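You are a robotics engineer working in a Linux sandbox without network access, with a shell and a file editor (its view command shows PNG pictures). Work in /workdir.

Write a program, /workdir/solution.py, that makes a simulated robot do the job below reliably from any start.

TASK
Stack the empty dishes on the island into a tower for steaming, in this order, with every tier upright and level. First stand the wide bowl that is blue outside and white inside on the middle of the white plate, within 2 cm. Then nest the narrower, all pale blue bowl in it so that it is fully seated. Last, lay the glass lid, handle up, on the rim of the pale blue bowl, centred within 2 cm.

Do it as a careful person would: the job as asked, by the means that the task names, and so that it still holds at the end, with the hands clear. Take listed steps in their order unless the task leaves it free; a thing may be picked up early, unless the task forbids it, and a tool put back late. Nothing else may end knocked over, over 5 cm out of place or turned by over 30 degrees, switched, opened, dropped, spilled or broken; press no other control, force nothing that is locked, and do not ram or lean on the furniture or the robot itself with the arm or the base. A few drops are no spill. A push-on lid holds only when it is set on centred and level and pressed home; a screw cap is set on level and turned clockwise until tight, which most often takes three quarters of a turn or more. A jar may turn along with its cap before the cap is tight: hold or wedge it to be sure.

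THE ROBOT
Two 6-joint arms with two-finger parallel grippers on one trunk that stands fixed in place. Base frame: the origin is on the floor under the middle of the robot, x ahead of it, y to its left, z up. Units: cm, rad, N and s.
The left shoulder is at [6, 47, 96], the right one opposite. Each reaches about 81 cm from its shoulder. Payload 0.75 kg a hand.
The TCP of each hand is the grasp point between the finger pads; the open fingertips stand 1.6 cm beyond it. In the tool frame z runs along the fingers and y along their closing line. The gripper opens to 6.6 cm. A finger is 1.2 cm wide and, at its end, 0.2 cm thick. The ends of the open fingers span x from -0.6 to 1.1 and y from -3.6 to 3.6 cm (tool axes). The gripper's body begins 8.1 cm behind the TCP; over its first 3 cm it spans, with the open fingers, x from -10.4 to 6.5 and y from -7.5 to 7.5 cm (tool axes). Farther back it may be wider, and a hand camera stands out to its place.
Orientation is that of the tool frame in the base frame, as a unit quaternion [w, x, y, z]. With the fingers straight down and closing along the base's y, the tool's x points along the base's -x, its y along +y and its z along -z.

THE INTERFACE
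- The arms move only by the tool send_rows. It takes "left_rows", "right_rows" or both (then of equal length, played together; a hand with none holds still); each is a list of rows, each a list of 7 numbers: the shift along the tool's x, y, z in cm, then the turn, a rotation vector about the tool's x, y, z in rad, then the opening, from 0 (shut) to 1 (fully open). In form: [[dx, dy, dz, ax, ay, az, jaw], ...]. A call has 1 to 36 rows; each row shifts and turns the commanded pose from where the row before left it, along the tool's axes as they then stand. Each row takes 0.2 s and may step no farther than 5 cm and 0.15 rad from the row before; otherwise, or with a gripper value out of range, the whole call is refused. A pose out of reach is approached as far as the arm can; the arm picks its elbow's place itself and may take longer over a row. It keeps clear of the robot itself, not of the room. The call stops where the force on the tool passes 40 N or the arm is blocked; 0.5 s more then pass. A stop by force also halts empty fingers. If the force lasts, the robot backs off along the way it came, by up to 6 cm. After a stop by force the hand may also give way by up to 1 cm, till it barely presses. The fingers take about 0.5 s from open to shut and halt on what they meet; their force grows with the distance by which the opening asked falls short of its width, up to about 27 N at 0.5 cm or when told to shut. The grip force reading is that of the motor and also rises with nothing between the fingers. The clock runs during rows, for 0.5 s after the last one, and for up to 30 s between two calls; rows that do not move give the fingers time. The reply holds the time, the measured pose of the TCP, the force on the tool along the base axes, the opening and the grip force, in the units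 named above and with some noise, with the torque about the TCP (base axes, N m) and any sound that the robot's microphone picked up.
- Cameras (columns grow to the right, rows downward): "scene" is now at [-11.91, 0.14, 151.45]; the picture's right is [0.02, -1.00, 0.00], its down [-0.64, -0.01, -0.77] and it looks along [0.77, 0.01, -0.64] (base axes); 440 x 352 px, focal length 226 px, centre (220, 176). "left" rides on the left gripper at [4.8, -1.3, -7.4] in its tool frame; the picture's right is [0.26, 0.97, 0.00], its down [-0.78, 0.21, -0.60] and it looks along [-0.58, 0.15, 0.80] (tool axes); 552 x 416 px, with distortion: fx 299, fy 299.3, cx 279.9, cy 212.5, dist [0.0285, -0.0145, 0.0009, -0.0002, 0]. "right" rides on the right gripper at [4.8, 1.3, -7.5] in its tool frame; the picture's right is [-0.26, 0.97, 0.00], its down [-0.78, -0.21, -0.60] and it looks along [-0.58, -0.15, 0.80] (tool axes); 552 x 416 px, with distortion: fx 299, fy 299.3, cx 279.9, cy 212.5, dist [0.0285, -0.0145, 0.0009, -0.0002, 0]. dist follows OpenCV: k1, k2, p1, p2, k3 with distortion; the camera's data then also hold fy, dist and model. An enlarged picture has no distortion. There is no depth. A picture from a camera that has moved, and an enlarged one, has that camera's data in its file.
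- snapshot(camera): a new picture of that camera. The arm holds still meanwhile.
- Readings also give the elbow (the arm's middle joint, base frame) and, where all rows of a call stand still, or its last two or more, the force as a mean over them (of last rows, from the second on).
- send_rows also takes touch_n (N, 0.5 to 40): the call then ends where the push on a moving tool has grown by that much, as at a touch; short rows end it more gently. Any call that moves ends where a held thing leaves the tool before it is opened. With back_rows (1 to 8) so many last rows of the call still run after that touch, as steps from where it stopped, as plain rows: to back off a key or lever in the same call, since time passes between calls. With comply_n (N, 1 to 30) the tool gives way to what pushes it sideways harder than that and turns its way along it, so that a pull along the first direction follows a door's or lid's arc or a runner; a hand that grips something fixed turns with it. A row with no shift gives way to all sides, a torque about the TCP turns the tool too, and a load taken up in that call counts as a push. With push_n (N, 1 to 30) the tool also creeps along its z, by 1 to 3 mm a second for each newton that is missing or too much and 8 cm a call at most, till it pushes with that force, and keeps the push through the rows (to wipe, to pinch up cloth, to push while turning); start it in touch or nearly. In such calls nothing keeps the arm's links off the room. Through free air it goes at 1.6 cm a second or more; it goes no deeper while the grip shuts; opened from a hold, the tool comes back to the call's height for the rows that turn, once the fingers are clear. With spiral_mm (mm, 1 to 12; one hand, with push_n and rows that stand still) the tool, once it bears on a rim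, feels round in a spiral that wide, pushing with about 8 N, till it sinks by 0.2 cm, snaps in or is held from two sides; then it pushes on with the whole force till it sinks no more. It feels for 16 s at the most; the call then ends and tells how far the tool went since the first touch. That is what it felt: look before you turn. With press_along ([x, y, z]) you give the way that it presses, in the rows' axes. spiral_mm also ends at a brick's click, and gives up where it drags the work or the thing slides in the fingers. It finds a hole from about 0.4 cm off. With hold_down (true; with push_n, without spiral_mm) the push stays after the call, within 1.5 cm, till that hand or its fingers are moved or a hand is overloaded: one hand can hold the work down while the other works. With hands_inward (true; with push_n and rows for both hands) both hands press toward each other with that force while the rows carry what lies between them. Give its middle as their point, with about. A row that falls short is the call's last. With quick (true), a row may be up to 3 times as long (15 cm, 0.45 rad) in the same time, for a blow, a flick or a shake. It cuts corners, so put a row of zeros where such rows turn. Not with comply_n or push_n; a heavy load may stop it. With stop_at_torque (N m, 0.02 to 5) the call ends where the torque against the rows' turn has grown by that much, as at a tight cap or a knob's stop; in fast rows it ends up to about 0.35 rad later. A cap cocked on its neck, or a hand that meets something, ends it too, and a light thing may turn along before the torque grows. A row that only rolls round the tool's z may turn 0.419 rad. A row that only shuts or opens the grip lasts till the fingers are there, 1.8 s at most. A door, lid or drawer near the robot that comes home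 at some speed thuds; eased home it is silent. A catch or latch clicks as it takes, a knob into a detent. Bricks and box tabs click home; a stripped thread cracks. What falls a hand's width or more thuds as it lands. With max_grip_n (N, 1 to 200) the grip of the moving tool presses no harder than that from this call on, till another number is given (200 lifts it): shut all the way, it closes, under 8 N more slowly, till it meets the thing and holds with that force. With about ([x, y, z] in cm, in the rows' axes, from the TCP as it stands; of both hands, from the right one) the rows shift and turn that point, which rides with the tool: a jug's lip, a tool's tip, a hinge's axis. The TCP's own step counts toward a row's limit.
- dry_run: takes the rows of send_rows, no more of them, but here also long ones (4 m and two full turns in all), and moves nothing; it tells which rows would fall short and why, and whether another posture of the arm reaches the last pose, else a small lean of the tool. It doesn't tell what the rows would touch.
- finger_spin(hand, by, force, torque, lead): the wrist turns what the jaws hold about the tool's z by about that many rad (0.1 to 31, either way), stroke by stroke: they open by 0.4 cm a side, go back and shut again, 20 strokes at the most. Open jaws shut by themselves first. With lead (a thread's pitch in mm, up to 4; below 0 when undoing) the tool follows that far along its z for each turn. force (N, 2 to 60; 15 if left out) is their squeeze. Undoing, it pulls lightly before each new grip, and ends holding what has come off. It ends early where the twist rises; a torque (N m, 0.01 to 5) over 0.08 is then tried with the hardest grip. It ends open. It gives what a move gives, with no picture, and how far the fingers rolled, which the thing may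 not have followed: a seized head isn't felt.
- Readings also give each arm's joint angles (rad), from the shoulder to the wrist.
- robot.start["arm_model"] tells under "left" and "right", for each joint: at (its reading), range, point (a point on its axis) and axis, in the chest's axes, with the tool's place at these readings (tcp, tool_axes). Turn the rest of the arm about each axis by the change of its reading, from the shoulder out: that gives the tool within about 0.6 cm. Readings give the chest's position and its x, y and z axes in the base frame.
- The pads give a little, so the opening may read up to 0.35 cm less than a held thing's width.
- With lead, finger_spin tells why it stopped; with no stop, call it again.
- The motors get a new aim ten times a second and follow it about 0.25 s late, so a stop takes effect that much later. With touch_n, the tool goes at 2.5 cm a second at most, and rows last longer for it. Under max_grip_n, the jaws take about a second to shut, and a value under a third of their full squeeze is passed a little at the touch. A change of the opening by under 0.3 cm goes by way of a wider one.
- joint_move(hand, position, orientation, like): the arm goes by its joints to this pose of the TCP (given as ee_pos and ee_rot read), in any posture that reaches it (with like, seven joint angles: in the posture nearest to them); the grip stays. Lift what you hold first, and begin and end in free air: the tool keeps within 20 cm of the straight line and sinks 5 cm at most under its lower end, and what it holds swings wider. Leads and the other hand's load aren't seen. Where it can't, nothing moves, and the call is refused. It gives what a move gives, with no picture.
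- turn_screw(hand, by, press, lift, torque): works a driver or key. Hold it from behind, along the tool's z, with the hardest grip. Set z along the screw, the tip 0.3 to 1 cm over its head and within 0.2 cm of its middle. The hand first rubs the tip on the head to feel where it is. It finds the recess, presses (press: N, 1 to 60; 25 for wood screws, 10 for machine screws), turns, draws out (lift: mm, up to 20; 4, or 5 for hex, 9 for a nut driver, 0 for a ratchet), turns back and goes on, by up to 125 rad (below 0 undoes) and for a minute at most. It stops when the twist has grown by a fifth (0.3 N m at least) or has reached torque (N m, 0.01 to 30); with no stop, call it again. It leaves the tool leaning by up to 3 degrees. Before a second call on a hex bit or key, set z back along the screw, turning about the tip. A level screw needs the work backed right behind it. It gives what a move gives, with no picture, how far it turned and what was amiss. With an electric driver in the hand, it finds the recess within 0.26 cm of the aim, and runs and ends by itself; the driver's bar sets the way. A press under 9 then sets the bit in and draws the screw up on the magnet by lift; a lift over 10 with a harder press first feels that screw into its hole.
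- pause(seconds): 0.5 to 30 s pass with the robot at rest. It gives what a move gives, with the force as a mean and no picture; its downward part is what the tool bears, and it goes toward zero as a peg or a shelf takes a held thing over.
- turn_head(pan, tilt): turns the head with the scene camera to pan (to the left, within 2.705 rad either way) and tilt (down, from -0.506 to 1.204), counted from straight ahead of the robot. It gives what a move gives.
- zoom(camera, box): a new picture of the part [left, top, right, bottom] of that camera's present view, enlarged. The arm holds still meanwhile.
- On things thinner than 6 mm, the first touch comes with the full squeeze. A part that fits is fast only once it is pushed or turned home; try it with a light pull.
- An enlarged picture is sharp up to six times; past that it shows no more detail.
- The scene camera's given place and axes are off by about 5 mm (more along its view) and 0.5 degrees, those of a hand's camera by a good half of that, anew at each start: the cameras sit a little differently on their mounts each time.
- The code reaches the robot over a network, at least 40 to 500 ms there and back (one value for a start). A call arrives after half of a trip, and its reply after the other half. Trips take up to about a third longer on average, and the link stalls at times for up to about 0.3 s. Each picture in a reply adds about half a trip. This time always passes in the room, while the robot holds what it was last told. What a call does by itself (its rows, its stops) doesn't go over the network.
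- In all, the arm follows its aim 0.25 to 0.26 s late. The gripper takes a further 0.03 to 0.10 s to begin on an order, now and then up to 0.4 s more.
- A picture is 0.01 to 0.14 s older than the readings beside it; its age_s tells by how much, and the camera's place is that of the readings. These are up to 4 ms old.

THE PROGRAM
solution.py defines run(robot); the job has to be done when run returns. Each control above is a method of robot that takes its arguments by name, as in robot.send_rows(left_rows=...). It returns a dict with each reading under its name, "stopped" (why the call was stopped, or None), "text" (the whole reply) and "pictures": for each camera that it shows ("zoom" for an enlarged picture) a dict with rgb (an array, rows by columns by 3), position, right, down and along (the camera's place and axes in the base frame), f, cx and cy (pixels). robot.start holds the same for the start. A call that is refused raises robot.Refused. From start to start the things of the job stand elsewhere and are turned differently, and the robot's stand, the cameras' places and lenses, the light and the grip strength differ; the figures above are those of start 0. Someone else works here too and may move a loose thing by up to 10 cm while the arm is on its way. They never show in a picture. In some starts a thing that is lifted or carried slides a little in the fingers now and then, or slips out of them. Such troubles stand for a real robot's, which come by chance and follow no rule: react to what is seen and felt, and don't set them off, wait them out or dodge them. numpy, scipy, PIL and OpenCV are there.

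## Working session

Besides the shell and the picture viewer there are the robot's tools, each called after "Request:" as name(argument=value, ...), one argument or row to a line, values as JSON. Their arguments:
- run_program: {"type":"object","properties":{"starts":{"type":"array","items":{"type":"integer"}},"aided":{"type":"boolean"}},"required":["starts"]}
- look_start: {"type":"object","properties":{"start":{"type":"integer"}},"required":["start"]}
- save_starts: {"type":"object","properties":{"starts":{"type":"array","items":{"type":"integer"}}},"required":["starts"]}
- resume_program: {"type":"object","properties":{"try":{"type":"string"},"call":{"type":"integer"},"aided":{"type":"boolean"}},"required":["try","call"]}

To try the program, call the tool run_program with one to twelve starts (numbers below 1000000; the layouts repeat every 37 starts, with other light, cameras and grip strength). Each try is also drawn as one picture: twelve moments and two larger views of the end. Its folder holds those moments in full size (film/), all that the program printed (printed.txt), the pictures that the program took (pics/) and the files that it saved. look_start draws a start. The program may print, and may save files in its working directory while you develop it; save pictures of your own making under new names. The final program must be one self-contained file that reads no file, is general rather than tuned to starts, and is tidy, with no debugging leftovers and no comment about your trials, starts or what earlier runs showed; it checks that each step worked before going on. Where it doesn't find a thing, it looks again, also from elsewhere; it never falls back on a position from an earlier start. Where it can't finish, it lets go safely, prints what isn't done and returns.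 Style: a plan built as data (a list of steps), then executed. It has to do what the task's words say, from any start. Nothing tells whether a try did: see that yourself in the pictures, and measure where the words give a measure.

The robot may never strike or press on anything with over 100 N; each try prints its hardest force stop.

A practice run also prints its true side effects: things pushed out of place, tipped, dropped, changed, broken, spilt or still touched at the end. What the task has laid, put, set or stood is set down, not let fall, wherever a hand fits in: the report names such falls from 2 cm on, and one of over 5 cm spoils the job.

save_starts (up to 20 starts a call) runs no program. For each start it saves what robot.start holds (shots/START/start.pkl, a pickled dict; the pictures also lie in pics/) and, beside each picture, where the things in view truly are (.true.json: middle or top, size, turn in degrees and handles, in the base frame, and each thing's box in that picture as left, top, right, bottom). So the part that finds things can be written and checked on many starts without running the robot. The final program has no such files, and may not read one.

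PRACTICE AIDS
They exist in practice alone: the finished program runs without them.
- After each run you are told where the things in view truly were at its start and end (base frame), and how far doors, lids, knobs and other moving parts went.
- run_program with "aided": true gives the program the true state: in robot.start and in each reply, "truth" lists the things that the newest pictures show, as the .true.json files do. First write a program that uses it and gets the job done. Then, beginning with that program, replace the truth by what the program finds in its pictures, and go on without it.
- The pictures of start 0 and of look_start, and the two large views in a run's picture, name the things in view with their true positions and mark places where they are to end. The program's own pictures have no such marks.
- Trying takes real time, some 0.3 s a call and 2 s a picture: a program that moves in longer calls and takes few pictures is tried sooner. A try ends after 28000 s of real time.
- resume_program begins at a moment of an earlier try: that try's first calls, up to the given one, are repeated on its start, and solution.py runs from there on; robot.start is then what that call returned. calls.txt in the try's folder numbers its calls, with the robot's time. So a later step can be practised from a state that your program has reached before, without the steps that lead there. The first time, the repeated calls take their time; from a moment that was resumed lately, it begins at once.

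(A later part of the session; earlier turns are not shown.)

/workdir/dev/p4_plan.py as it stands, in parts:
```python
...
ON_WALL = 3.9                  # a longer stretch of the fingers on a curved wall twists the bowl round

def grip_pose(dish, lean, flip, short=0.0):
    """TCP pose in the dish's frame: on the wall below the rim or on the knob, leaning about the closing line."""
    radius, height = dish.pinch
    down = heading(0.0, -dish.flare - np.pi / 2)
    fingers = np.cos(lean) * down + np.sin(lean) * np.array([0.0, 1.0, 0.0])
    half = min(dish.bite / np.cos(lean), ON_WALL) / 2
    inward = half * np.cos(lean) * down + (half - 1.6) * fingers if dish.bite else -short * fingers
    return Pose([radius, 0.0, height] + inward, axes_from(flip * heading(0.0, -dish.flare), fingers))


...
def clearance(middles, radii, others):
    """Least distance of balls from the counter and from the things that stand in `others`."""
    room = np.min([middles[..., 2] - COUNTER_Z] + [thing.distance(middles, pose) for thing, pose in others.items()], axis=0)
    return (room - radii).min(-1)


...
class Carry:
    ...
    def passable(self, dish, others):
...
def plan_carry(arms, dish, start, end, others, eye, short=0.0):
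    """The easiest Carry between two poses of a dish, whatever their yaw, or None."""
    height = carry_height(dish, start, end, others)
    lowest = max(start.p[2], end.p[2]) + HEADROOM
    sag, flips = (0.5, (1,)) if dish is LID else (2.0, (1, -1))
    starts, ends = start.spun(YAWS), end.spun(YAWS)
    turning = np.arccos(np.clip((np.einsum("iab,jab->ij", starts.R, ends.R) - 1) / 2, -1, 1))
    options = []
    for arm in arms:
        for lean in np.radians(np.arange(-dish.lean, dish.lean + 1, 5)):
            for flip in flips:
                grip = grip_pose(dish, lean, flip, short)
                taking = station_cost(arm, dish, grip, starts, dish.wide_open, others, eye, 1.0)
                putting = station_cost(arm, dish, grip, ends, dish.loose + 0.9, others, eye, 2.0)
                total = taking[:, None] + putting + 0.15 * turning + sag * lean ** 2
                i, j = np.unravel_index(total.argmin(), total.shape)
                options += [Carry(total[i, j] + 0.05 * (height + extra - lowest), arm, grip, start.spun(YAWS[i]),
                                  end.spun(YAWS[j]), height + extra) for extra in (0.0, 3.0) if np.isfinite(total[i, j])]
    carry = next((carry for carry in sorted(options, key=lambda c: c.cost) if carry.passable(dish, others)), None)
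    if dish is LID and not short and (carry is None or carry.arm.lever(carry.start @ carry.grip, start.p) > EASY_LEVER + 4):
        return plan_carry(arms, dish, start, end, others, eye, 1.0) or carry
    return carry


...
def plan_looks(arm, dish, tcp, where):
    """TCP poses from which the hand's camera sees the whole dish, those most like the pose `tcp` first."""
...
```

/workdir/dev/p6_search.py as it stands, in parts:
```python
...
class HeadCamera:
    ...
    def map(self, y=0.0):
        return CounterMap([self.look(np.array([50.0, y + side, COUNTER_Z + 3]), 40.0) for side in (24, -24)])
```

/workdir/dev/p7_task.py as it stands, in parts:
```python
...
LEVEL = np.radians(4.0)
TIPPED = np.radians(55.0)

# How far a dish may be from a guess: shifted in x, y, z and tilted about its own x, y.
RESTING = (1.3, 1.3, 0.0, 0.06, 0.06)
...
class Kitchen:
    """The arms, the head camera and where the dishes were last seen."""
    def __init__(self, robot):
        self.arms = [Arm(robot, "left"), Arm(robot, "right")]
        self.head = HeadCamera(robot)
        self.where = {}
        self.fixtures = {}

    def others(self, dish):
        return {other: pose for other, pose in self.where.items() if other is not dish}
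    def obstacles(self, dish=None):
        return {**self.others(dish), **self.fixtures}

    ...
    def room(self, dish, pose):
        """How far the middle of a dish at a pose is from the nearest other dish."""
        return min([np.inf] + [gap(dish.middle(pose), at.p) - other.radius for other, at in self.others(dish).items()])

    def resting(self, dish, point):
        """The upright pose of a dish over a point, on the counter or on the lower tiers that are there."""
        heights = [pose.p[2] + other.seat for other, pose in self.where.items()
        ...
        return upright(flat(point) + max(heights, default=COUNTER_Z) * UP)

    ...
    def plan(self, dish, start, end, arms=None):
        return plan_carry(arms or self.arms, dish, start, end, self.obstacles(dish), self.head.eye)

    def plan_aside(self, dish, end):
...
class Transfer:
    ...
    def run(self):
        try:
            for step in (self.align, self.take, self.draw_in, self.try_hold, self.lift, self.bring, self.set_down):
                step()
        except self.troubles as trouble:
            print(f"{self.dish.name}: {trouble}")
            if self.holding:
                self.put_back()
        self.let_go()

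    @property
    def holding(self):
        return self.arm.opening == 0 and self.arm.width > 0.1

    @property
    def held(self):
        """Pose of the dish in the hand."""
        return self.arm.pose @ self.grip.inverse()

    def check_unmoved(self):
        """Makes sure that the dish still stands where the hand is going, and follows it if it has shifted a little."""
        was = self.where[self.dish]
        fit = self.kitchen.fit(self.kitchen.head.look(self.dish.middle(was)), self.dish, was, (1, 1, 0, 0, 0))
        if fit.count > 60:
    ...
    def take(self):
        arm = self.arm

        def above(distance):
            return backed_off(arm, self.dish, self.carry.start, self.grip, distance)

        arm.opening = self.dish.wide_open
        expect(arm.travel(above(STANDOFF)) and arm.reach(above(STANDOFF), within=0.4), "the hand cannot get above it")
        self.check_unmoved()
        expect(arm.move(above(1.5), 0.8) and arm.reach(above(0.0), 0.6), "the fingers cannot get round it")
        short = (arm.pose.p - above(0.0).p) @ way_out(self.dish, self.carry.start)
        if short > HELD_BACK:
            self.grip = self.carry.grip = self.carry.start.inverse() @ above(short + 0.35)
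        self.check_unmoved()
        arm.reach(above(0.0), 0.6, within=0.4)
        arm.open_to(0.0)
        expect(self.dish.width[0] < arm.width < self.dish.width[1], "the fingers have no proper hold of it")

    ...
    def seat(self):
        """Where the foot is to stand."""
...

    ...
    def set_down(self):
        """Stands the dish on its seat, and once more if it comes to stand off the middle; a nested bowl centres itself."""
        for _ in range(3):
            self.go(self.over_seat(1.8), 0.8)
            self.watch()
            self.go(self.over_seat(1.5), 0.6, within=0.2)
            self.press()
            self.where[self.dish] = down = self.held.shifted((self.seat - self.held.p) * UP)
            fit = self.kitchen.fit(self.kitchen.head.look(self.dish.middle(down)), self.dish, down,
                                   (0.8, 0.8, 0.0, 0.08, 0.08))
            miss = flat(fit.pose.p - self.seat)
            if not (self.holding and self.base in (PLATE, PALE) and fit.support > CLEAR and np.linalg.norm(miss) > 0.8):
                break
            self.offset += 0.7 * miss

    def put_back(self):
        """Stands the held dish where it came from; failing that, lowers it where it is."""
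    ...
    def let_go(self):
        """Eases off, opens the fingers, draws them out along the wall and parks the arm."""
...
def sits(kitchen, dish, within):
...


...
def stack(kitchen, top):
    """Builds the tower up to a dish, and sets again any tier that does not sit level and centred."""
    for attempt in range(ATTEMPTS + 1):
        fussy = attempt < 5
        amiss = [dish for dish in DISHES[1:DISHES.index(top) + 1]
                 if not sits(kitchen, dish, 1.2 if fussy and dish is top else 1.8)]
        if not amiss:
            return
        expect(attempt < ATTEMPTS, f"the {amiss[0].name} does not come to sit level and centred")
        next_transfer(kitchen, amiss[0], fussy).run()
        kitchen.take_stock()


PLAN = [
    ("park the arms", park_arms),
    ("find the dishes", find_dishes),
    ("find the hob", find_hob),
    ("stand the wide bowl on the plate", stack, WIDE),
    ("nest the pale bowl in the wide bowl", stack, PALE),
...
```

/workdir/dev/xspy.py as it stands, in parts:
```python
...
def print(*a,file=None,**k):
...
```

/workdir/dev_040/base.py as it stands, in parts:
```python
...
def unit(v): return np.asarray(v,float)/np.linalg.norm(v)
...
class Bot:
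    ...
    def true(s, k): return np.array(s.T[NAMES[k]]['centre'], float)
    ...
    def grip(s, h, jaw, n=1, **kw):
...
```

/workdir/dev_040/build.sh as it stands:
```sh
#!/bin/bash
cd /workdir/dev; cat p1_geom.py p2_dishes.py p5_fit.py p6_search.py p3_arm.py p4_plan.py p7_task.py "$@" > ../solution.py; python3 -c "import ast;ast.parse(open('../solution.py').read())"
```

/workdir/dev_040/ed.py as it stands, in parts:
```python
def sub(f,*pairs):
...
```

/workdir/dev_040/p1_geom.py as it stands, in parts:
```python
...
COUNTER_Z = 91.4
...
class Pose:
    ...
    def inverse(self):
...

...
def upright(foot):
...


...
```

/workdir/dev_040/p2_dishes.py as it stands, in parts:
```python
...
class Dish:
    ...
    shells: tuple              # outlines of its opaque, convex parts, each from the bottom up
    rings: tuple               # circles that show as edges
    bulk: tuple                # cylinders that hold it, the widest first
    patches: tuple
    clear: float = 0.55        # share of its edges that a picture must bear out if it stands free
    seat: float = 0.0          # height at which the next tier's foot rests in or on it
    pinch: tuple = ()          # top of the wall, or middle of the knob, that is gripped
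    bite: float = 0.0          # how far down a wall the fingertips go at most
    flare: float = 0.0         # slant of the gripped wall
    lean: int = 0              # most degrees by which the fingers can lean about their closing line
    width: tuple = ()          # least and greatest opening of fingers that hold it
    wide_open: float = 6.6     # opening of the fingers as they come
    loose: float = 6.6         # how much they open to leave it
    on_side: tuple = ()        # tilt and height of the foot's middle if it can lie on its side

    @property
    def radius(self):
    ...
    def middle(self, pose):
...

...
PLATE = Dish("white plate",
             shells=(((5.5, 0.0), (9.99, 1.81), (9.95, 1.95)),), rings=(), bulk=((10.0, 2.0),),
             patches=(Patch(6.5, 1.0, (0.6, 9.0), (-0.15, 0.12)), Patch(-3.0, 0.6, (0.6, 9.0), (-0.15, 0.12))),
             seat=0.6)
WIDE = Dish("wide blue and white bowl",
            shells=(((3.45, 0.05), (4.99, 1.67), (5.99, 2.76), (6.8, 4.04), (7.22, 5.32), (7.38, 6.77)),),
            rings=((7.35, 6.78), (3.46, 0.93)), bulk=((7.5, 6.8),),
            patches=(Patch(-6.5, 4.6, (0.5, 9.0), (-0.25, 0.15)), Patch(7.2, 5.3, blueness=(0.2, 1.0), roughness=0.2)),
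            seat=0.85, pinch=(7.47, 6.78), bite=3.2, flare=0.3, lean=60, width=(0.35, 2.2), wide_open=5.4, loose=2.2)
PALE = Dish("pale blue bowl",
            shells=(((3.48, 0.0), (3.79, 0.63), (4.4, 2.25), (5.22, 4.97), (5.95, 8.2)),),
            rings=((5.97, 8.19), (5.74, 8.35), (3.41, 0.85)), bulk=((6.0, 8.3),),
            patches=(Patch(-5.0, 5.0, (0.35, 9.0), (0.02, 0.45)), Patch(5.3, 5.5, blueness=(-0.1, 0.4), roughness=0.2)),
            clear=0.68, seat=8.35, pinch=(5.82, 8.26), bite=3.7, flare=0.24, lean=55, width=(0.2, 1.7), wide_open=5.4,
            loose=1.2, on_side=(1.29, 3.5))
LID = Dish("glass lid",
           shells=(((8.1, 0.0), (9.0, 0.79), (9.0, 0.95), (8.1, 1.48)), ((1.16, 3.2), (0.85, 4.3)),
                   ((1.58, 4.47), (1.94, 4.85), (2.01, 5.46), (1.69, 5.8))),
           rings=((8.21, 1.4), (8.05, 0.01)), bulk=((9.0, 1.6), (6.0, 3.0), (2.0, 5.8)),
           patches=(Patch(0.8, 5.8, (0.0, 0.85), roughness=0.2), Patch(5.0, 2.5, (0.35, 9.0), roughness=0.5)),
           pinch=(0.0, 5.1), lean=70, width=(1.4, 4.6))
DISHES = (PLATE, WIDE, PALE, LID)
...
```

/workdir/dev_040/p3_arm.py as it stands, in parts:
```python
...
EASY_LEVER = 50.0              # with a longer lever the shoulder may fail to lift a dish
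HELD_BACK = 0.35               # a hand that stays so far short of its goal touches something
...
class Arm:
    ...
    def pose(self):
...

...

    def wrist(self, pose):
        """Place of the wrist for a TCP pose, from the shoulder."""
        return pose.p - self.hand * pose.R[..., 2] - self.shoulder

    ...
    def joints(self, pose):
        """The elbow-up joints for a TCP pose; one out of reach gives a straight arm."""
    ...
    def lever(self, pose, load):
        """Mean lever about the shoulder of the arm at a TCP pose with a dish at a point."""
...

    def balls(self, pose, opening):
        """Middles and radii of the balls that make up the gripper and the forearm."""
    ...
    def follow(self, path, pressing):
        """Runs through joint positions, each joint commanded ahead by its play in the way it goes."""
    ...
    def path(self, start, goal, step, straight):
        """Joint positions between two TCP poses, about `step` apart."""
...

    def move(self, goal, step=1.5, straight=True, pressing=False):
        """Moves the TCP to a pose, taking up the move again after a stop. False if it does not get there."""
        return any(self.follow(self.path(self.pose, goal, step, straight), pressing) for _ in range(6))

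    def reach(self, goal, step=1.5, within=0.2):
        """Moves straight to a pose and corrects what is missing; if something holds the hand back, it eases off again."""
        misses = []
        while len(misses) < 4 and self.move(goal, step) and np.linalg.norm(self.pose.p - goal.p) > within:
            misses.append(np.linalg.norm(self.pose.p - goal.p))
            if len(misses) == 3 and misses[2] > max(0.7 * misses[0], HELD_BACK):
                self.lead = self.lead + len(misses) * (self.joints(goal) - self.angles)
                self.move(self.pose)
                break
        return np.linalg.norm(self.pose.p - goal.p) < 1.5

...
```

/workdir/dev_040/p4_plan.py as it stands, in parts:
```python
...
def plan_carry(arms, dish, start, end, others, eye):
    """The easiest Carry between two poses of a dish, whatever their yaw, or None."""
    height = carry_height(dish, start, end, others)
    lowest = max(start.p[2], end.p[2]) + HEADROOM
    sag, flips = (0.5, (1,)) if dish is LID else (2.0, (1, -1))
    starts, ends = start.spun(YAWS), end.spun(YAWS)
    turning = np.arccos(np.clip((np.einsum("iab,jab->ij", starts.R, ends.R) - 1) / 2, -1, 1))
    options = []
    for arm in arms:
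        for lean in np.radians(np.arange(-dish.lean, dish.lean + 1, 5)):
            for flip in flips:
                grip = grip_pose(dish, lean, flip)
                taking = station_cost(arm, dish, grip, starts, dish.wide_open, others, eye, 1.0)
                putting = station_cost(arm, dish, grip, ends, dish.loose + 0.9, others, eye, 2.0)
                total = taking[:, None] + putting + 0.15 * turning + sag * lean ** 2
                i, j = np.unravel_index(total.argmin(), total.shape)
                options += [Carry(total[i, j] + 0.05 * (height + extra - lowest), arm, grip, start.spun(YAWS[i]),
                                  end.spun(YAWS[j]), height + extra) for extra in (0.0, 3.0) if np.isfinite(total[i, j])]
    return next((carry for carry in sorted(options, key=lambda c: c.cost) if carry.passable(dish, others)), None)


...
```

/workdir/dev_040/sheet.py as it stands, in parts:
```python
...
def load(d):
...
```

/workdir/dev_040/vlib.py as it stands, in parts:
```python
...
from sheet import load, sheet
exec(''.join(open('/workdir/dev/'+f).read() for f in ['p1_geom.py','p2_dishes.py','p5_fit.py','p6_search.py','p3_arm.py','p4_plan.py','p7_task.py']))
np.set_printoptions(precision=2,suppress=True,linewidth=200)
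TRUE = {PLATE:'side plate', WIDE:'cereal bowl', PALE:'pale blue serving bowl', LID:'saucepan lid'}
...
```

```bash
cd /workdir; cp -r dev dev_045; cd dev; PYTHONPATH=. python3 - <<'E'
from ed import sub
sub('p3_arm.py',
('''    def wrist(self, pose):
''','''    @property
    def holding(self):
        return self.opening == 0 and self.width > 0.1

    def wrist(self, pose):
'''),
('''        """Moves the TCP to a pose, taking up the move again after a stop. False if it does not get there."""
        return any(self.follow(self.path(self.pose, goal, step, straight), pressing) for _ in range(6))
''','''        """Moves the TCP to a pose, and goes on after a stop unless the fingers have lost their hold."""
        for _ in range(6):
            if self.follow(self.path(self.pose, goal, step, straight), pressing):
                return True
            if self.opening == 0 and not self.holding:
                break
        return False
'''),
('''        """Moves straight to a pose and corrects what is missing; if something holds the hand back, it eases off again."""
        misses = []
        while len(misses) < 4 and self.move(goal, step) and np.linalg.norm(self.pose.p - goal.p) > within:
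            misses.append(np.linalg.norm(self.pose.p - goal.p))
            if len(misses) == 3 and misses[2] > max(0.7 * misses[0], HELD_BACK):
                self.lead = self.lead + len(misses) * (self.joints(goal) - self.angles)
''','''        """Moves straight to a pose and corrects what is missing; if something holds the hand back, it eases off."""
        misses, surplus = [], np.zeros(6)
        while len(misses) < 4 and self.move(goal, step) and np.linalg.norm(self.pose.p - goal.p) > within:
            misses.append(goal.p - self.pose.p)
            surplus += self.joints(goal) - self.angles
            if len(misses) == 3 and misses[2] @ unit(misses[0]) > max(0.7 * np.linalg.norm(misses[0]), HELD_BACK):
                self.lead = self.lead + surplus
'''))
sub('p2_dishes.py',
('''    flare: float = 0.0 ''','''    short: float = 0.0         # how much less the fingers take where a full grip is not to be had
    flare: float = 0.0 '''),
("bite=3.7, flare=0.24, lean=55, width=(0.2, 1.7), wide_open=5.4,\n            loose=1.2,","bite=3.7, short=1.8, flare=0.24, lean=55, width=(0.2, 1.7),\n            wide_open=5.4, loose=1.2,"),
("pinch=(0.0, 5.1), lean=70","pinch=(0.0, 5.1), short=1.0, lean=70"))
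sub('p4_plan.py',
('''def grip_pose(dish, lean, flip, short=0.0):
    """TCP pose in the dish's frame: on the wall below the rim or on the knob, leaning about the closing line."""
''','''def grip_pose(dish, lean, flip, short):
    """TCP pose in the dish's frame, on the wall below the rim or on the knob.

    The fingers `lean` about their closing line, the hand is either way round by `flip`, and it stays `short` of a full grip.
    """
'''),
("half = min(dish.bite / np.cos(lean), ON_WALL) / 2","half = min((dish.bite - short) / np.cos(lean), ON_WALL) / 2"),
('''                putting = station''','''                taking[clearance(*arm.balls(starts @ grip, dish.wide_open), others) < 0.2] = np.inf
                putting = station'''),
('''    carry = next((carry for carry in sorted(options, key=lambda c: c.cost) if carry.passable(dish, others)), None)
    if dish is LID and not short and (carry is None or carry.arm.lever(carry.start @ carry.grip, start.p) > EASY_LEVER + 4):
        return plan_carry(arms, dish, start, end, others, eye, 1.0) or carry
    return carry
''','''    return next((carry for carry in sorted(options, key=lambda c: c.cost) if carry.passable(dish, others)), None)
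'''))
sub('p7_task.py',
('''        return plan_carry(arms or self.arms, dish, start, end, self.obstacles(dish), self.head.eye)
''','''        """The easiest Carry or None. A lid that is far out and a bowl that stands in another get a short grip."""
        task = arms or self.arms, dish, start, end, self.obstacles(dish), self.head.eye
        carry = plan_carry(*task)
        if dish is LID:
            awkward = not carry or carry.arm.lever(carry.start @ carry.grip, start.p) > EASY_LEVER + 4
        else:
            awkward = not carry and self.room(dish, start) < 0
        return awkward and plan_carry(*task, dish.short) or carry
'''),
('''        self.fixtures = {}
''','''        self.fixtures = {}
        self.fallen = set()
'''),
('''    @property
    def holding(self):
        return self.arm.opening == 0 and self.arm.width > 0.1

''',''),
('''            if self.holding:
                self.put_back()
        self.let_go()''','''            if self.arm.holding:
                self.put_back()
            elif (self.arm.pose @ self.carry.grip.inverse()).p[2] > self.seat[2] + 4 and self.arm.opening == 0:
                self.kitchen.fallen.add(self.dish)
        self.let_go()'''),
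('''            self.offset += 0.7 * miss
''','''            self.offset += 0.7 * miss
        self.kitchen.fallen.discard(self.dish)
'''),
('''    """Builds the tower up to a dish, and sets again any tier that does not sit level and centred."""''',
 '''    """Builds the tower up to a dish, and sets again any tier that is off centre, not level, or fell into place."""'''),
('''                 if not sits(kitchen, dish, 1.2 if fussy and dish is top else 1.8)]''',
 '''                 if not sits(kitchen, dish, 1.2 if fussy and dish is top else 1.8) or fussy and dish in kitchen.fallen]'''))
s=open('p7_task.py').read().replace('self.holding','self.arm.holding'); open('p7_task.py','w').write(s)
E
cat > t_regrip.py <<'E'
from vlib import *
from multiprocessing import Pool
def job(s):
    T={}
    for c in ['scene','left','right']:
        for t in json.load(open(f'../shots/{s}/pics/000_{c}.true.json'))['things']: T[t['name']]=t
    rb=types.SimpleNamespace(Refused=KeyError,start=pickle.load(open(f'../shots/{s}/start.pkl','rb')))
    k=Kitchen(rb); k.where={d:upright([*T[n]['centre'][:2],COUNTER_Z]) for d,n in TRUE.items()}
    o='%d'%s
    for d in (WIDE,PALE,LID):
        k.where[d]=k.resting(d,k.where[PLATE].p)
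        c=k.plan(d,k.where[d],k.where[d])
        o+=' | '+d.name[:4]+(' %s c%.1f lean%.0f tip%.1f b%.2f L%.0f looks%d'%(c.arm.side[0],c.cost,np.degrees(np.arcsin(c.grip.R[1,2])),d.pinch[1]-c.grip.above(1.6)[2],-c.arm.joints(c.start@c.grip)[2],c.arm.lever(c.start@c.grip,c.start.p),len(plan_looks(c.arm,d,c.start@c.grip,k.obstacles()))) if c else ' NONE')
    return o
if __name__=='__main__':
    print('\n'.join(Pool(2).map(job,range(37))))
E
python3 t_regrip.py
```

```text
0 | wide l c5.1 lean55 tip2.1 b0.86 L50 looks10 | pale l c7.8 lean-55 tip2.2 b0.71 L51 looks22 | glas l c5.9 lean-70 tip0.5 b0.71 L50 looks15
1 | wide l c3.3 lean50 tip2.4 b0.87 L49 looks13 | pale l c4.8 lean-55 tip2.2 b0.85 L49 looks22 | glas l c2.9 lean70 tip0.5 b0.84 L49 looks12
2 | wide l c0.6 lean-10 tip3.1 b0.90 L43 looks24 | pale l c3.2 lean45 tip2.7 b0.89 L44 looks8 | glas l c0.9 lean-40 tip1.2 b0.86 L43 looks24
3 | wide l c0.4 lean-5 tip3.1 b1.12 L38 looks24 | pale l c3.1 lean45 tip2.7 b0.96 L40 looks11 | glas l c0.4 lean-20 tip1.5 b0.97 L37 looks24
4 | wide l c0.4 lean-5 tip3.1 b0.96 L42 looks24 | pale l c3.1 lean45 tip2.7 b1.02 L41 looks11 | glas l c0.6 lean-30 tip1.4 b0.89 L40 looks24
5 | wide l c0.4 lean0 tip3.1 b0.85 L42 looks23 | pale l c3.1 lean45 tip2.7 b1.15 L39 looks12 | glas l c0.5 lean-20 tip1.5 b0.88 L39 looks24
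6 | wide r c0.7 lean15 tip3.1 b0.85 L45 looks24 | pale r c3.3 lean45 tip2.7 b0.85 L46 looks13 | glas r c1.2 lean-45 tip1.1 b0.86 L44 looks24
7 | wide l c0.4 lean-5 tip3.1 b0.97 L41 looks24 | pale l c3.1 lean45 tip2.7 b1.04 L41 looks11 | glas l c0.6 lean-30 tip1.4 b0.91 L40 looks24
8 | wide l c0.6 lean-15 tip3.1 b0.90 L44 looks24 | pale l c3.3 lean-45 tip2.7 b0.92 L46 looks20 | glas l c1.1 lean45 tip1.1 b0.85 L44 looks6
9 | wide l c0.6 lean-15 tip3.1 b0.90 L44 looks24 | pale l c3.3 lean-45 tip2.7 b1.02 L44 looks20 | glas l c1.0 lean-45 tip1.1 b0.86 L43 looks24
10 | wide l c0.7 lean10 tip3.1 b0.93 L44 looks12 | pale l c3.3 lean-45 tip2.7 b0.89 L46 looks19 | glas l c1.2 lean45 tip1.1 b0.82 L44 looks6
11 | wide l c0.7 lean5 tip3.1 b0.97 L43 looks14 | pale l c3.3 lean-45 tip2.7 b0.89 L46 looks15 | glas l c1.1 lean-45 tip1.1 b0.93 L43 looks24
12 | wide r c0.6 lean10 tip3.1 b0.91 L43 looks23 | pale r c3.3 lean45 tip2.7 b0.88 L46 looks15 | glas r c1.0 lean-45 tip1.1 b0.95 L43 looks24
13 | wide l c0.8 lean10 tip3.1 b0.92 L43 looks12 | pale l c3.3 lean-45 tip2.7 b0.86 L46 looks13 | glas l c1.1 lean-45 tip1.1 b0.88 L44 looks24
14 | wide l c0.3 lean0 tip3.1 b0.91 L41 looks23 | pale l c3.1 lean45 tip2.7 b1.01 L40 looks11 | glas l c0.4 lean-25 tip1.5 b1.08 L36 looks24
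15 | wide l c0.8 lean0 tip3.1 b1.07 L41 looks16 | pale l c3.2 lean-45 tip2.7 b0.95 L45 looks16 | glas l c0.8 lean-40 tip1.2 b0.81 L43 looks24
16 | wide l c0.7 lean10 tip3.1 b0.90 L44 looks12 | pale l c3.3 lean-45 tip2.7 b0.84 L47 looks13 | glas l c1.1 lean-45 tip1.1 b0.85 L44 looks24
17 | wide r c0.3 lean5 tip3.1 b1.22 L37 looks24 | pale r c3.1 lean-45 tip2.7 b0.89 L41 looks11 | glas r c0.4 lean-10 tip1.6 b0.83 L38 looks21
18 | wide l c0.6 lean-10 tip3.1 b0.87 L44 looks24 | pale l c3.3 lean45 tip2.7 b0.85 L44 looks8 | glas l c1.0 lean-40 tip1.2 b0.90 L42 looks24
19 | wide r c1.1 lean25 tip3.1 b0.86 L46 looks24 | pale r c3.5 lean45 tip2.7 b1.01 L45 looks24 | glas r c1.4 lean-55 tip0.9 b0.90 L45 looks22
20 | wide r c0.5 lean0 tip3.1 b0.89 L43 looks18 | pale r c3.3 lean45 tip2.7 b0.92 L45 looks16 | glas r c0.9 lean-40 tip1.2 b0.82 L43 looks24
21 | wide l c3.2 lean45 tip2.6 b0.83 L49 looks15 | pale l c4.6 lean-55 tip2.2 b0.86 L49 looks22 | glas l c2.7 lean-65 tip0.7 b0.78 L49 looks17
22 | wide r c0.5 lean0 tip3.1 b1.04 L41 looks21 | pale r c3.2 lean-45 tip2.7 b0.97 L42 looks10 | glas r c0.7 lean-30 tip1.4 b0.80 L42 looks24
23 | wide l c0.7 lean0 tip3.1 b0.82 L45 looks12 | pale l c3.6 lean-50 tip2.4 b1.00 L45 looks24 | glas l c1.1 lean-45 tip1.1 b0.80 L45 looks24
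24 | wide l c0.9 lean-20 tip3.1 b0.80 L46 looks24 | pale l c3.6 lean-50 tip2.4 b0.95 L46 looks24 | glas l c1.2 lean-50 tip1.0 b0.89 L45 looks24
25 | wide r c0.6 lean10 tip3.1 b0.87 L44 looks23 | pale r c3.3 lean45 tip2.7 b0.84 L46 looks12 | glas r c1.1 lean45 tip1.1 b0.90 L43 looks9
26 | wide l c6.0 lean55 tip2.1 b0.79 L50 looks12 | pale l c10.1 lean-55 tip2.2 b0.63 L51 looks16 | glas l c8.0 lean-70 tip0.5 b0.64 L51 looks14
27 | wide r c0.5 lean10 tip3.1 b0.89 L44 looks24 | pale r c3.2 lean45 tip2.7 b0.98 L44 looks17 | glas r c0.8 lean-40 tip1.2 b0.83 L43 looks24
28 | wide r c0.5 lean10 tip3.1 b0.90 L43 looks24 | pale r c3.2 lean-45 tip2.7 b0.83 L44 looks8 | glas r c0.8 lean-35 tip1.3 b0.86 L42 looks24
29 | wide l c0.8 lean-20 tip3.1 b0.85 L45 looks24 | pale l c3.4 lean45 tip2.7 b0.96 L45 looks8 | glas l c1.2 lean-50 tip1.0 b0.89 L45 looks24
30 | wide l c0.9 lean5 tip3.1 b1.03 L42 looks14 | pale l c3.3 lean-45 tip2.7 b0.85 L46 looks13 | glas l c1.0 lean-45 tip1.1 b0.85 L43 looks24
31 | wide l c0.6 lean-10 tip3.1 b0.85 L44 looks24 | pale l c3.3 lean-45 tip2.7 b1.08 L43 looks20 | glas l c1.0 lean-40 tip1.2 b0.80 L43 looks24
32 | wide l c0.4 lean-5 tip3.1 b0.93 L42 looks23 | pale l c3.2 lean-45 tip2.7 b1.10 L42 looks20 | glas l c0.6 lean-30 tip1.4 b0.82 L41 looks24
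33 | wide r c0.6 lean0 tip3.1 b0.88 L43 looks18 | pale r c3.3 lean45 tip2.7 b0.92 L45 looks16 | glas r c1.0 lean-40 tip1.2 b0.89 L43 looks24
34 | wide l c0.8 lean10 tip3.1 b0.92 L44 looks12 | pale l c3.3 lean-45 tip2.7 b0.89 L46 looks19 | glas l c1.1 lean-45 tip1.1 b0.81 L44 looks24
35 | wide l c0.5 lean-10 tip3.1 b0.94 L43 looks24 | pale l c3.3 lean45 tip2.7 b0.95 L43 looks8 | glas l c0.9 lean-40 tip1.2 b0.88 L42 looks24
36 | wide l c2.1 lean-25 tip3.1 b0.83 L46 looks19 | pale l c3.6 lean-45 tip2.7 b0.96 L46 looks24 | glas l c1.5 lean-55 tip0.9 b0.85 L46 looks21
```

```bash
cd /workdir/dev; cp ../dev_045/p2_dishes.py .; PYTHONPATH=. python3 - <<'E'
from ed import sub
sub('p4_plan.py',
("half = min((dish.bite - short) / np.cos(lean), ON_WALL) / 2","half = min(dish.bite / np.cos(lean), ON_WALL) / 2"),
('''                taking[clearance(*arm.balls(starts @ grip, dish.wide_open), others) < 0.2] = np.inf
''',''),
('''    """TCP pose in the dish's frame, on the wall below the rim or on the knob.

    The fingers `lean` about their closing line, the hand is either way round by `flip`, and it stays `short` of a full grip.
    """
''','''    """TCP pose in the dish's frame: on the wall below the rim, or `short` of the knob's middle.

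    The fingers `lean` about their closing line; `flip` (1 or -1) tells which way round the hand is.
    """
'''))
sub('p7_task.py',
('''        """The easiest Carry or None. A lid that is far out and a bowl that stands in another get a short grip."""
''','''        """The easiest Carry or None. A lid that lies far out is taken with the fingertips."""
'''),
('''        if dish is LID:
            awkward = not carry or carry.arm.lever(carry.start @ carry.grip, start.p) > EASY_LEVER + 4
        else:
            awkward = not carry and self.room(dish, start) < 0
        return awkward and plan_carry(*task, dish.short) or carry
''','''        if dish is LID and (not carry or carry.arm.lever(carry.start @ carry.grip, start.p) > EASY_LEVER + 4):
            return plan_carry(*task, short=1.0) or carry
        return carry
'''),
('''        arm.opening = self.dish.wide_open
''','''        nested = self.dish is PALE and self.kitchen.room(PALE, self.carry.start) < 0
        arm.opening = BETWEEN_BOWLS if nested else self.dish.wide_open
'''),
('''TIPPED = np.radians(55.0)
''','''TIPPED = np.radians(55.0)
BETWEEN_BOWLS = 2.4            # opening at which a finger fits between the nested bowls
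'''))
E
cat > xredo.py <<'E'


def redo(kitchen, dish, top):
    kitchen.fallen.add(dish)
    stack(kitchen, top)
import zlib
PLAN.append(("redo", lambda k: redo(k, WIDE, LID)))
PLAN.insert(5, ("redo pale", lambda k: redo(k, PALE, PALE)))
E
./build.sh xspy.py xredo.py
```

```text
(no output)
```

Request:
run_program(
  starts=[338,339,341,345,354,359],
  aided=true,
)

```text
start 338: the program ran to its end; ended at 440 s after 404 calls; force stops 0; side effects: none; picture: runs/047_start338/film.png
truly, at the start (base frame, cm): cereal bowl middle [34.1, -19.2, 94.8], turned -90.0 degrees; side plate middle [43.9, 10.0, 92.4], turned -90.0 degrees; pale blue serving bowl middle [36.9, 30.0, 95.6], turned -90.0 degrees; spare bowl top [34.1, -19.2, 92.2], turned -90.0 degrees; saucepan lid middle [58.9, -17.0, 94.3], turned 88.0 degrees; vent key middle [33.1, -40.2, 92.0], slid to -0.0 (shut 0.0, open 0.2); near burner grate middle [46.8, -67.1, 94.1], turned -90.0 degrees; skillet middle [43.3, -67.4, 100.5], turned 100.0 degrees
truly, at the end (base frame, cm): cereal bowl middle [43.7, 9.7, 95.4], turned -96.0 degrees; side plate middle [43.9, 10.0, 92.4], turned -90.0 degrees; pale blue serving bowl middle [43.8, 9.7, 97.0], turned -98.0 degrees; spare bowl top [43.7, 9.7, 92.8], turned -96.0 degrees; saucepan lid middle [43.5, 9.7, 104.1], turned 107.0 degrees; skillet middle [43.3, -67.4, 100.5], turned 100.0 degrees; near burner grate middle [46.8, -67.1, 94.1], turned -90.0 degrees; wooden spoon middle [65.8, 67.0, 92.2], turned -5.0 degrees
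truly, parts that move: vent key slides from 0 (shut) to 2 (open) mm: -0 at the start, -0 to -0 on the way, -0 at the end; island spoon drawer slides from 0 (shut) to 360 (open) mm: 0 at the start, 0 to 0 on the way, 0 at the end; downdraft vent slides from 0 (shut) to 200 (open) mm: -0 at the start, -0 to -0 on the way, -0 at the end; island utensil drawer slides from 0 (shut) to 360 (open) mm: 0 at the start, 0 to 0 on the way, 0 at the end

start 339: the program ran to its end; ended at 637 s after 559 calls; force stops 0; side effects: none; picture: runs/047_start339/film.png
truly, at the start (base frame, cm): cereal bowl middle [35.4, -34.5, 94.8], turned -3.0 degrees; side plate middle [54.8, -6.7, 92.4], turned 89.0 degrees; pale blue serving bowl middle [43.0, 11.2, 95.6], turned -90.0 degrees; spare bowl top [35.4, -34.5, 92.2], turned -3.0 degrees; saucepan lid middle [63.9, -32.2, 94.3], turned 19.0 degrees; vent key middle [33.1, -45.2, 92.0], slid to -0.0 (shut 0.0, open 0.2)
truly, at the end (base frame, cm): cereal bowl middle [55.1, -6.4, 95.4], turned -102.0 degrees; side plate middle [54.8, -6.7, 92.4], turned 89.0 degrees; pale blue serving bowl middle [55.2, -6.4, 97.0], turned -151.0 degrees; saucepan lid middle [54.8, -6.3, 104.1], turned 28.0 degrees; near burner grate middle [46.8, -72.1, 94.1], turned -90.0 degrees; skillet middle [43.3, -72.4, 100.5], turned 100.0 degrees
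truly, parts that move: vent key slides from 0 (shut) to 2 (open) mm: -0 at the start, -0 to -0 on the way, -0 at the end; island spoon drawer slides from 0 (shut) to 360 (open) mm: 0 at the start, 0 to 0 on the way, 0 at the end; downdraft vent slides from 0 (shut) to 200 (open) mm: -0 at the start, -0 to -0 on the way, -0 at the end; island utensil drawer slides from 0 (shut) to 360 (open) mm: 0 at the start, 0 to 0 on the way, 0 at the end; near left burner knob turns from 0 (shut) to 250 (open) degrees: 0 at the start, 0 to 0 on the way, 0 at the end

start 341: the program ran to its end; ended at 552 s after 464 calls; force stops 0; side effects: none; picture: runs/047_start341/film.png
truly, at the start (base frame, cm): cereal bowl middle [35.4, -13.0, 94.8], turned 141.0 degrees; side plate middle [59.9, 15.2, 92.4], turned 49.0 degrees; pale blue serving bowl middle [43.0, 37.9, 95.6], turned -90.0 degrees; spare bowl top [35.4, -13.0, 92.2], turned 141.0 degrees; saucepan lid middle [60.0, -11.2, 94.3], turned -2.0 degrees; skillet middle [43.3, -52.4, 100.5], turned 100.0 degrees; near burner grate middle [46.8, -52.1, 94.1], turned -90.0 degrees; vent key middle [33.1, -25.2, 92.0], slid to -0.0 (shut 0.0, open 0.2)
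truly, at the end (base frame, cm): cereal bowl middle [60.5, 14.8, 95.4], turned 141.0 degrees; side plate middle [59.9, 15.2, 92.4], turned 49.0 degrees; pale blue serving bowl middle [60.5, 14.7, 97.0], turned -103.0 degrees; spare bowl top [60.5, 14.8, 92.8], turned 141.0 degrees; saucepan lid middle [60.5, 14.5, 104.1], turned -22.0 degrees; skillet middle [43.3, -52.4, 100.5], turned 100.0 degrees; near burner grate middle [46.8, -52.1, 94.1], turned -90.0 degrees
truly, parts that move: vent key slides from 0 (shut) to 2 (open) mm: -0 at the start, -0 to -0 on the way, -0 at the end; island utensil drawer slides from 0 (shut) to 360 (open) mm: 0 at the start, 0 to 0 on the way, 0 at the end; island spoon drawer slides from 0 (shut) to 360 (open) mm: 0 at the start, 0 to 0 on the way, 0 at the end; downdraft vent slides from 0 (shut) to 200 (open) mm: -0 at the start, -0 to -0 on the way, -0 at the end

start 345: the program ran to its end; ended at 584 s after 391 calls; force stops 0; side effects: none; picture: runs/047_start345/film.png
truly, at the start (base frame, cm): cereal bowl middle [41.4, -27.9, 94.8], turned 162.0 degrees; side plate middle [50.0, -4.0, 92.4], turned -90.0 degrees; pale blue serving bowl middle [43.0, 16.0, 95.6], turned -90.0 degrees; spare bowl top [41.4, -27.9, 92.2], turned 162.0 degrees; saucepan lid middle [63.2, -32.3, 94.3], turned -7.0 degrees; vent key middle [33.1, -45.2, 92.0], slid to -0.0 (shut 0.0, open 0.2)
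truly, at the end (base frame, cm): cereal bowl middle [50.0, -3.5, 95.4], turned 159.0 degrees; side plate middle [50.0, -4.0, 92.4], turned -90.0 degrees; pale blue serving bowl middle [50.0, -3.4, 97.0], turned -71.0 degrees; saucepan lid middle [50.1, -3.4, 104.1], turned 13.0 degrees; near burner grate middle [46.8, -72.1, 94.1], turned -90.0 degrees; skillet middle [43.3, -72.4, 100.5], turned 100.0 degrees
truly, parts that move: vent key slides from 0 (shut) to 2 (open) mm: -0 at the start, -0 to -0 on the way, -0 at the end; island spoon drawer slides from 0 (shut) to 360 (open) mm: 0 at the start, 0 to 0 on the way, 0 at the end; downdraft vent slides from 0 (shut) to 200 (open) mm: -0 at the start, -0 to -0 on the way, -0 at the end; island utensil drawer slides from 0 (shut) to 360 (open) mm: 0 at the start, 0 to 0 on the way, 0 at the end; near left burner knob turns from 0 (shut) to 250 (open) degrees: 0 at the start, 0 to 0 on the way, 0 at the end

start 354: the program ran to its end; ended at 1210 s after 915 calls; force stops 0; side effects: none; picture: runs/047_start354/film.png
truly, at the start (base frame, cm): cereal bowl middle [48.1, -15.9, 94.8], turned 165.0 degrees; side plate middle [65.8, 8.8, 92.4], turned 86.0 degrees; pale blue serving bowl middle [53.0, 27.2, 95.6], turned -90.0 degrees; spare bowl top [48.1, -15.9, 92.2], turned 165.0 degrees; saucepan lid middle [69.0, -16.7, 94.3], turned 83.0 degrees
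truly, at the end (base frame, cm): cereal bowl middle [66.6, 9.0, 95.4], turned -116.0 degrees; side plate middle [65.8, 9.3, 92.4], turned 86.0 degrees; pale blue serving bowl middle [66.7, 8.9, 97.0], turned -7.0 degrees; spare bowl top [66.6, 9.0, 92.8], turned -116.0 degrees; saucepan lid middle [66.5, 8.8, 104.1], turned -145.0 degrees; skillet middle [53.3, -62.4, 100.5], turned 100.0 degrees; near burner grate middle [56.8, -62.1, 94.1], turned -90.0 degrees
truly, parts that move: vent key slides from 0 (shut) to 2 (open) mm: -0 at the start, -0 to -0 on the way, -0 at the end; island spoon drawer slides from 0 (shut) to 360 (open) mm: 0 at the start, 0 to 0 on the way, 0 at the end; downdraft vent slides from 0 (shut) to 200 (open) mm: -0 at the start, -0 to -0 on the way, -0 at the end; island utensil drawer slides from 0 (shut) to 360 (open) mm: 0 at the start, 0 to 0 on the way, 0 at the end

start 359: the program ran to its end; ended at 718 s after 607 calls; force stops 0; side effects: none; picture: runs/047_start359/film.png
truly, at the start (base frame, cm): cereal bowl middle [52.5, -18.2, 94.8], turned 66.0 degrees; side plate middle [65.0, 2.9, 92.4], turned -90.0 degrees; pale blue serving bowl middle [58.0, 22.9, 95.6], turned -90.0 degrees; spare bowl top [52.5, -18.2, 92.2], turned 66.0 degrees; saucepan lid middle [74.0, -17.1, 94.3], turned -90.0 degrees; skillet middle [58.3, -57.4, 100.5], turned 100.0 degrees; near burner grate middle [61.8, -57.1, 94.1], turned -90.0 degrees
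truly, at the end (base frame, cm): cereal bowl middle [65.2, 2.7, 95.4], turned 145.0 degrees; side plate middle [65.0, 2.9, 92.4], turned -90.0 degrees; pale blue serving bowl middle [65.3, 2.7, 97.0], turned -98.0 degrees; spare bowl top [65.2, 2.7, 92.8], turned 145.0 degrees; saucepan lid middle [64.9, 2.9, 104.1], turned 10.0 degrees; skillet middle [58.3, -57.4, 100.5], turned 100.0 degrees; near burner grate middle [61.8, -57.1, 94.1], turned -90.0 degrees
truly, parts that move: vent key slides from 0 (shut) to 2 (open) mm: -0 at the start, -0 to -0 on the way, -0 at the end; island spoon drawer slides from 0 (shut) to 360 (open) mm: 0 at the start, 0 to 0 on the way, 0 at the end; downdraft vent slides from 0 (shut) to 200 (open) mm: -0 at the start, -0 to -0 on the way, -0 at the end; island utensil drawer slides from 0 (shut) to 360 (open) mm: 0 at the start, 0 to 0 on the way, 0 at the end
```

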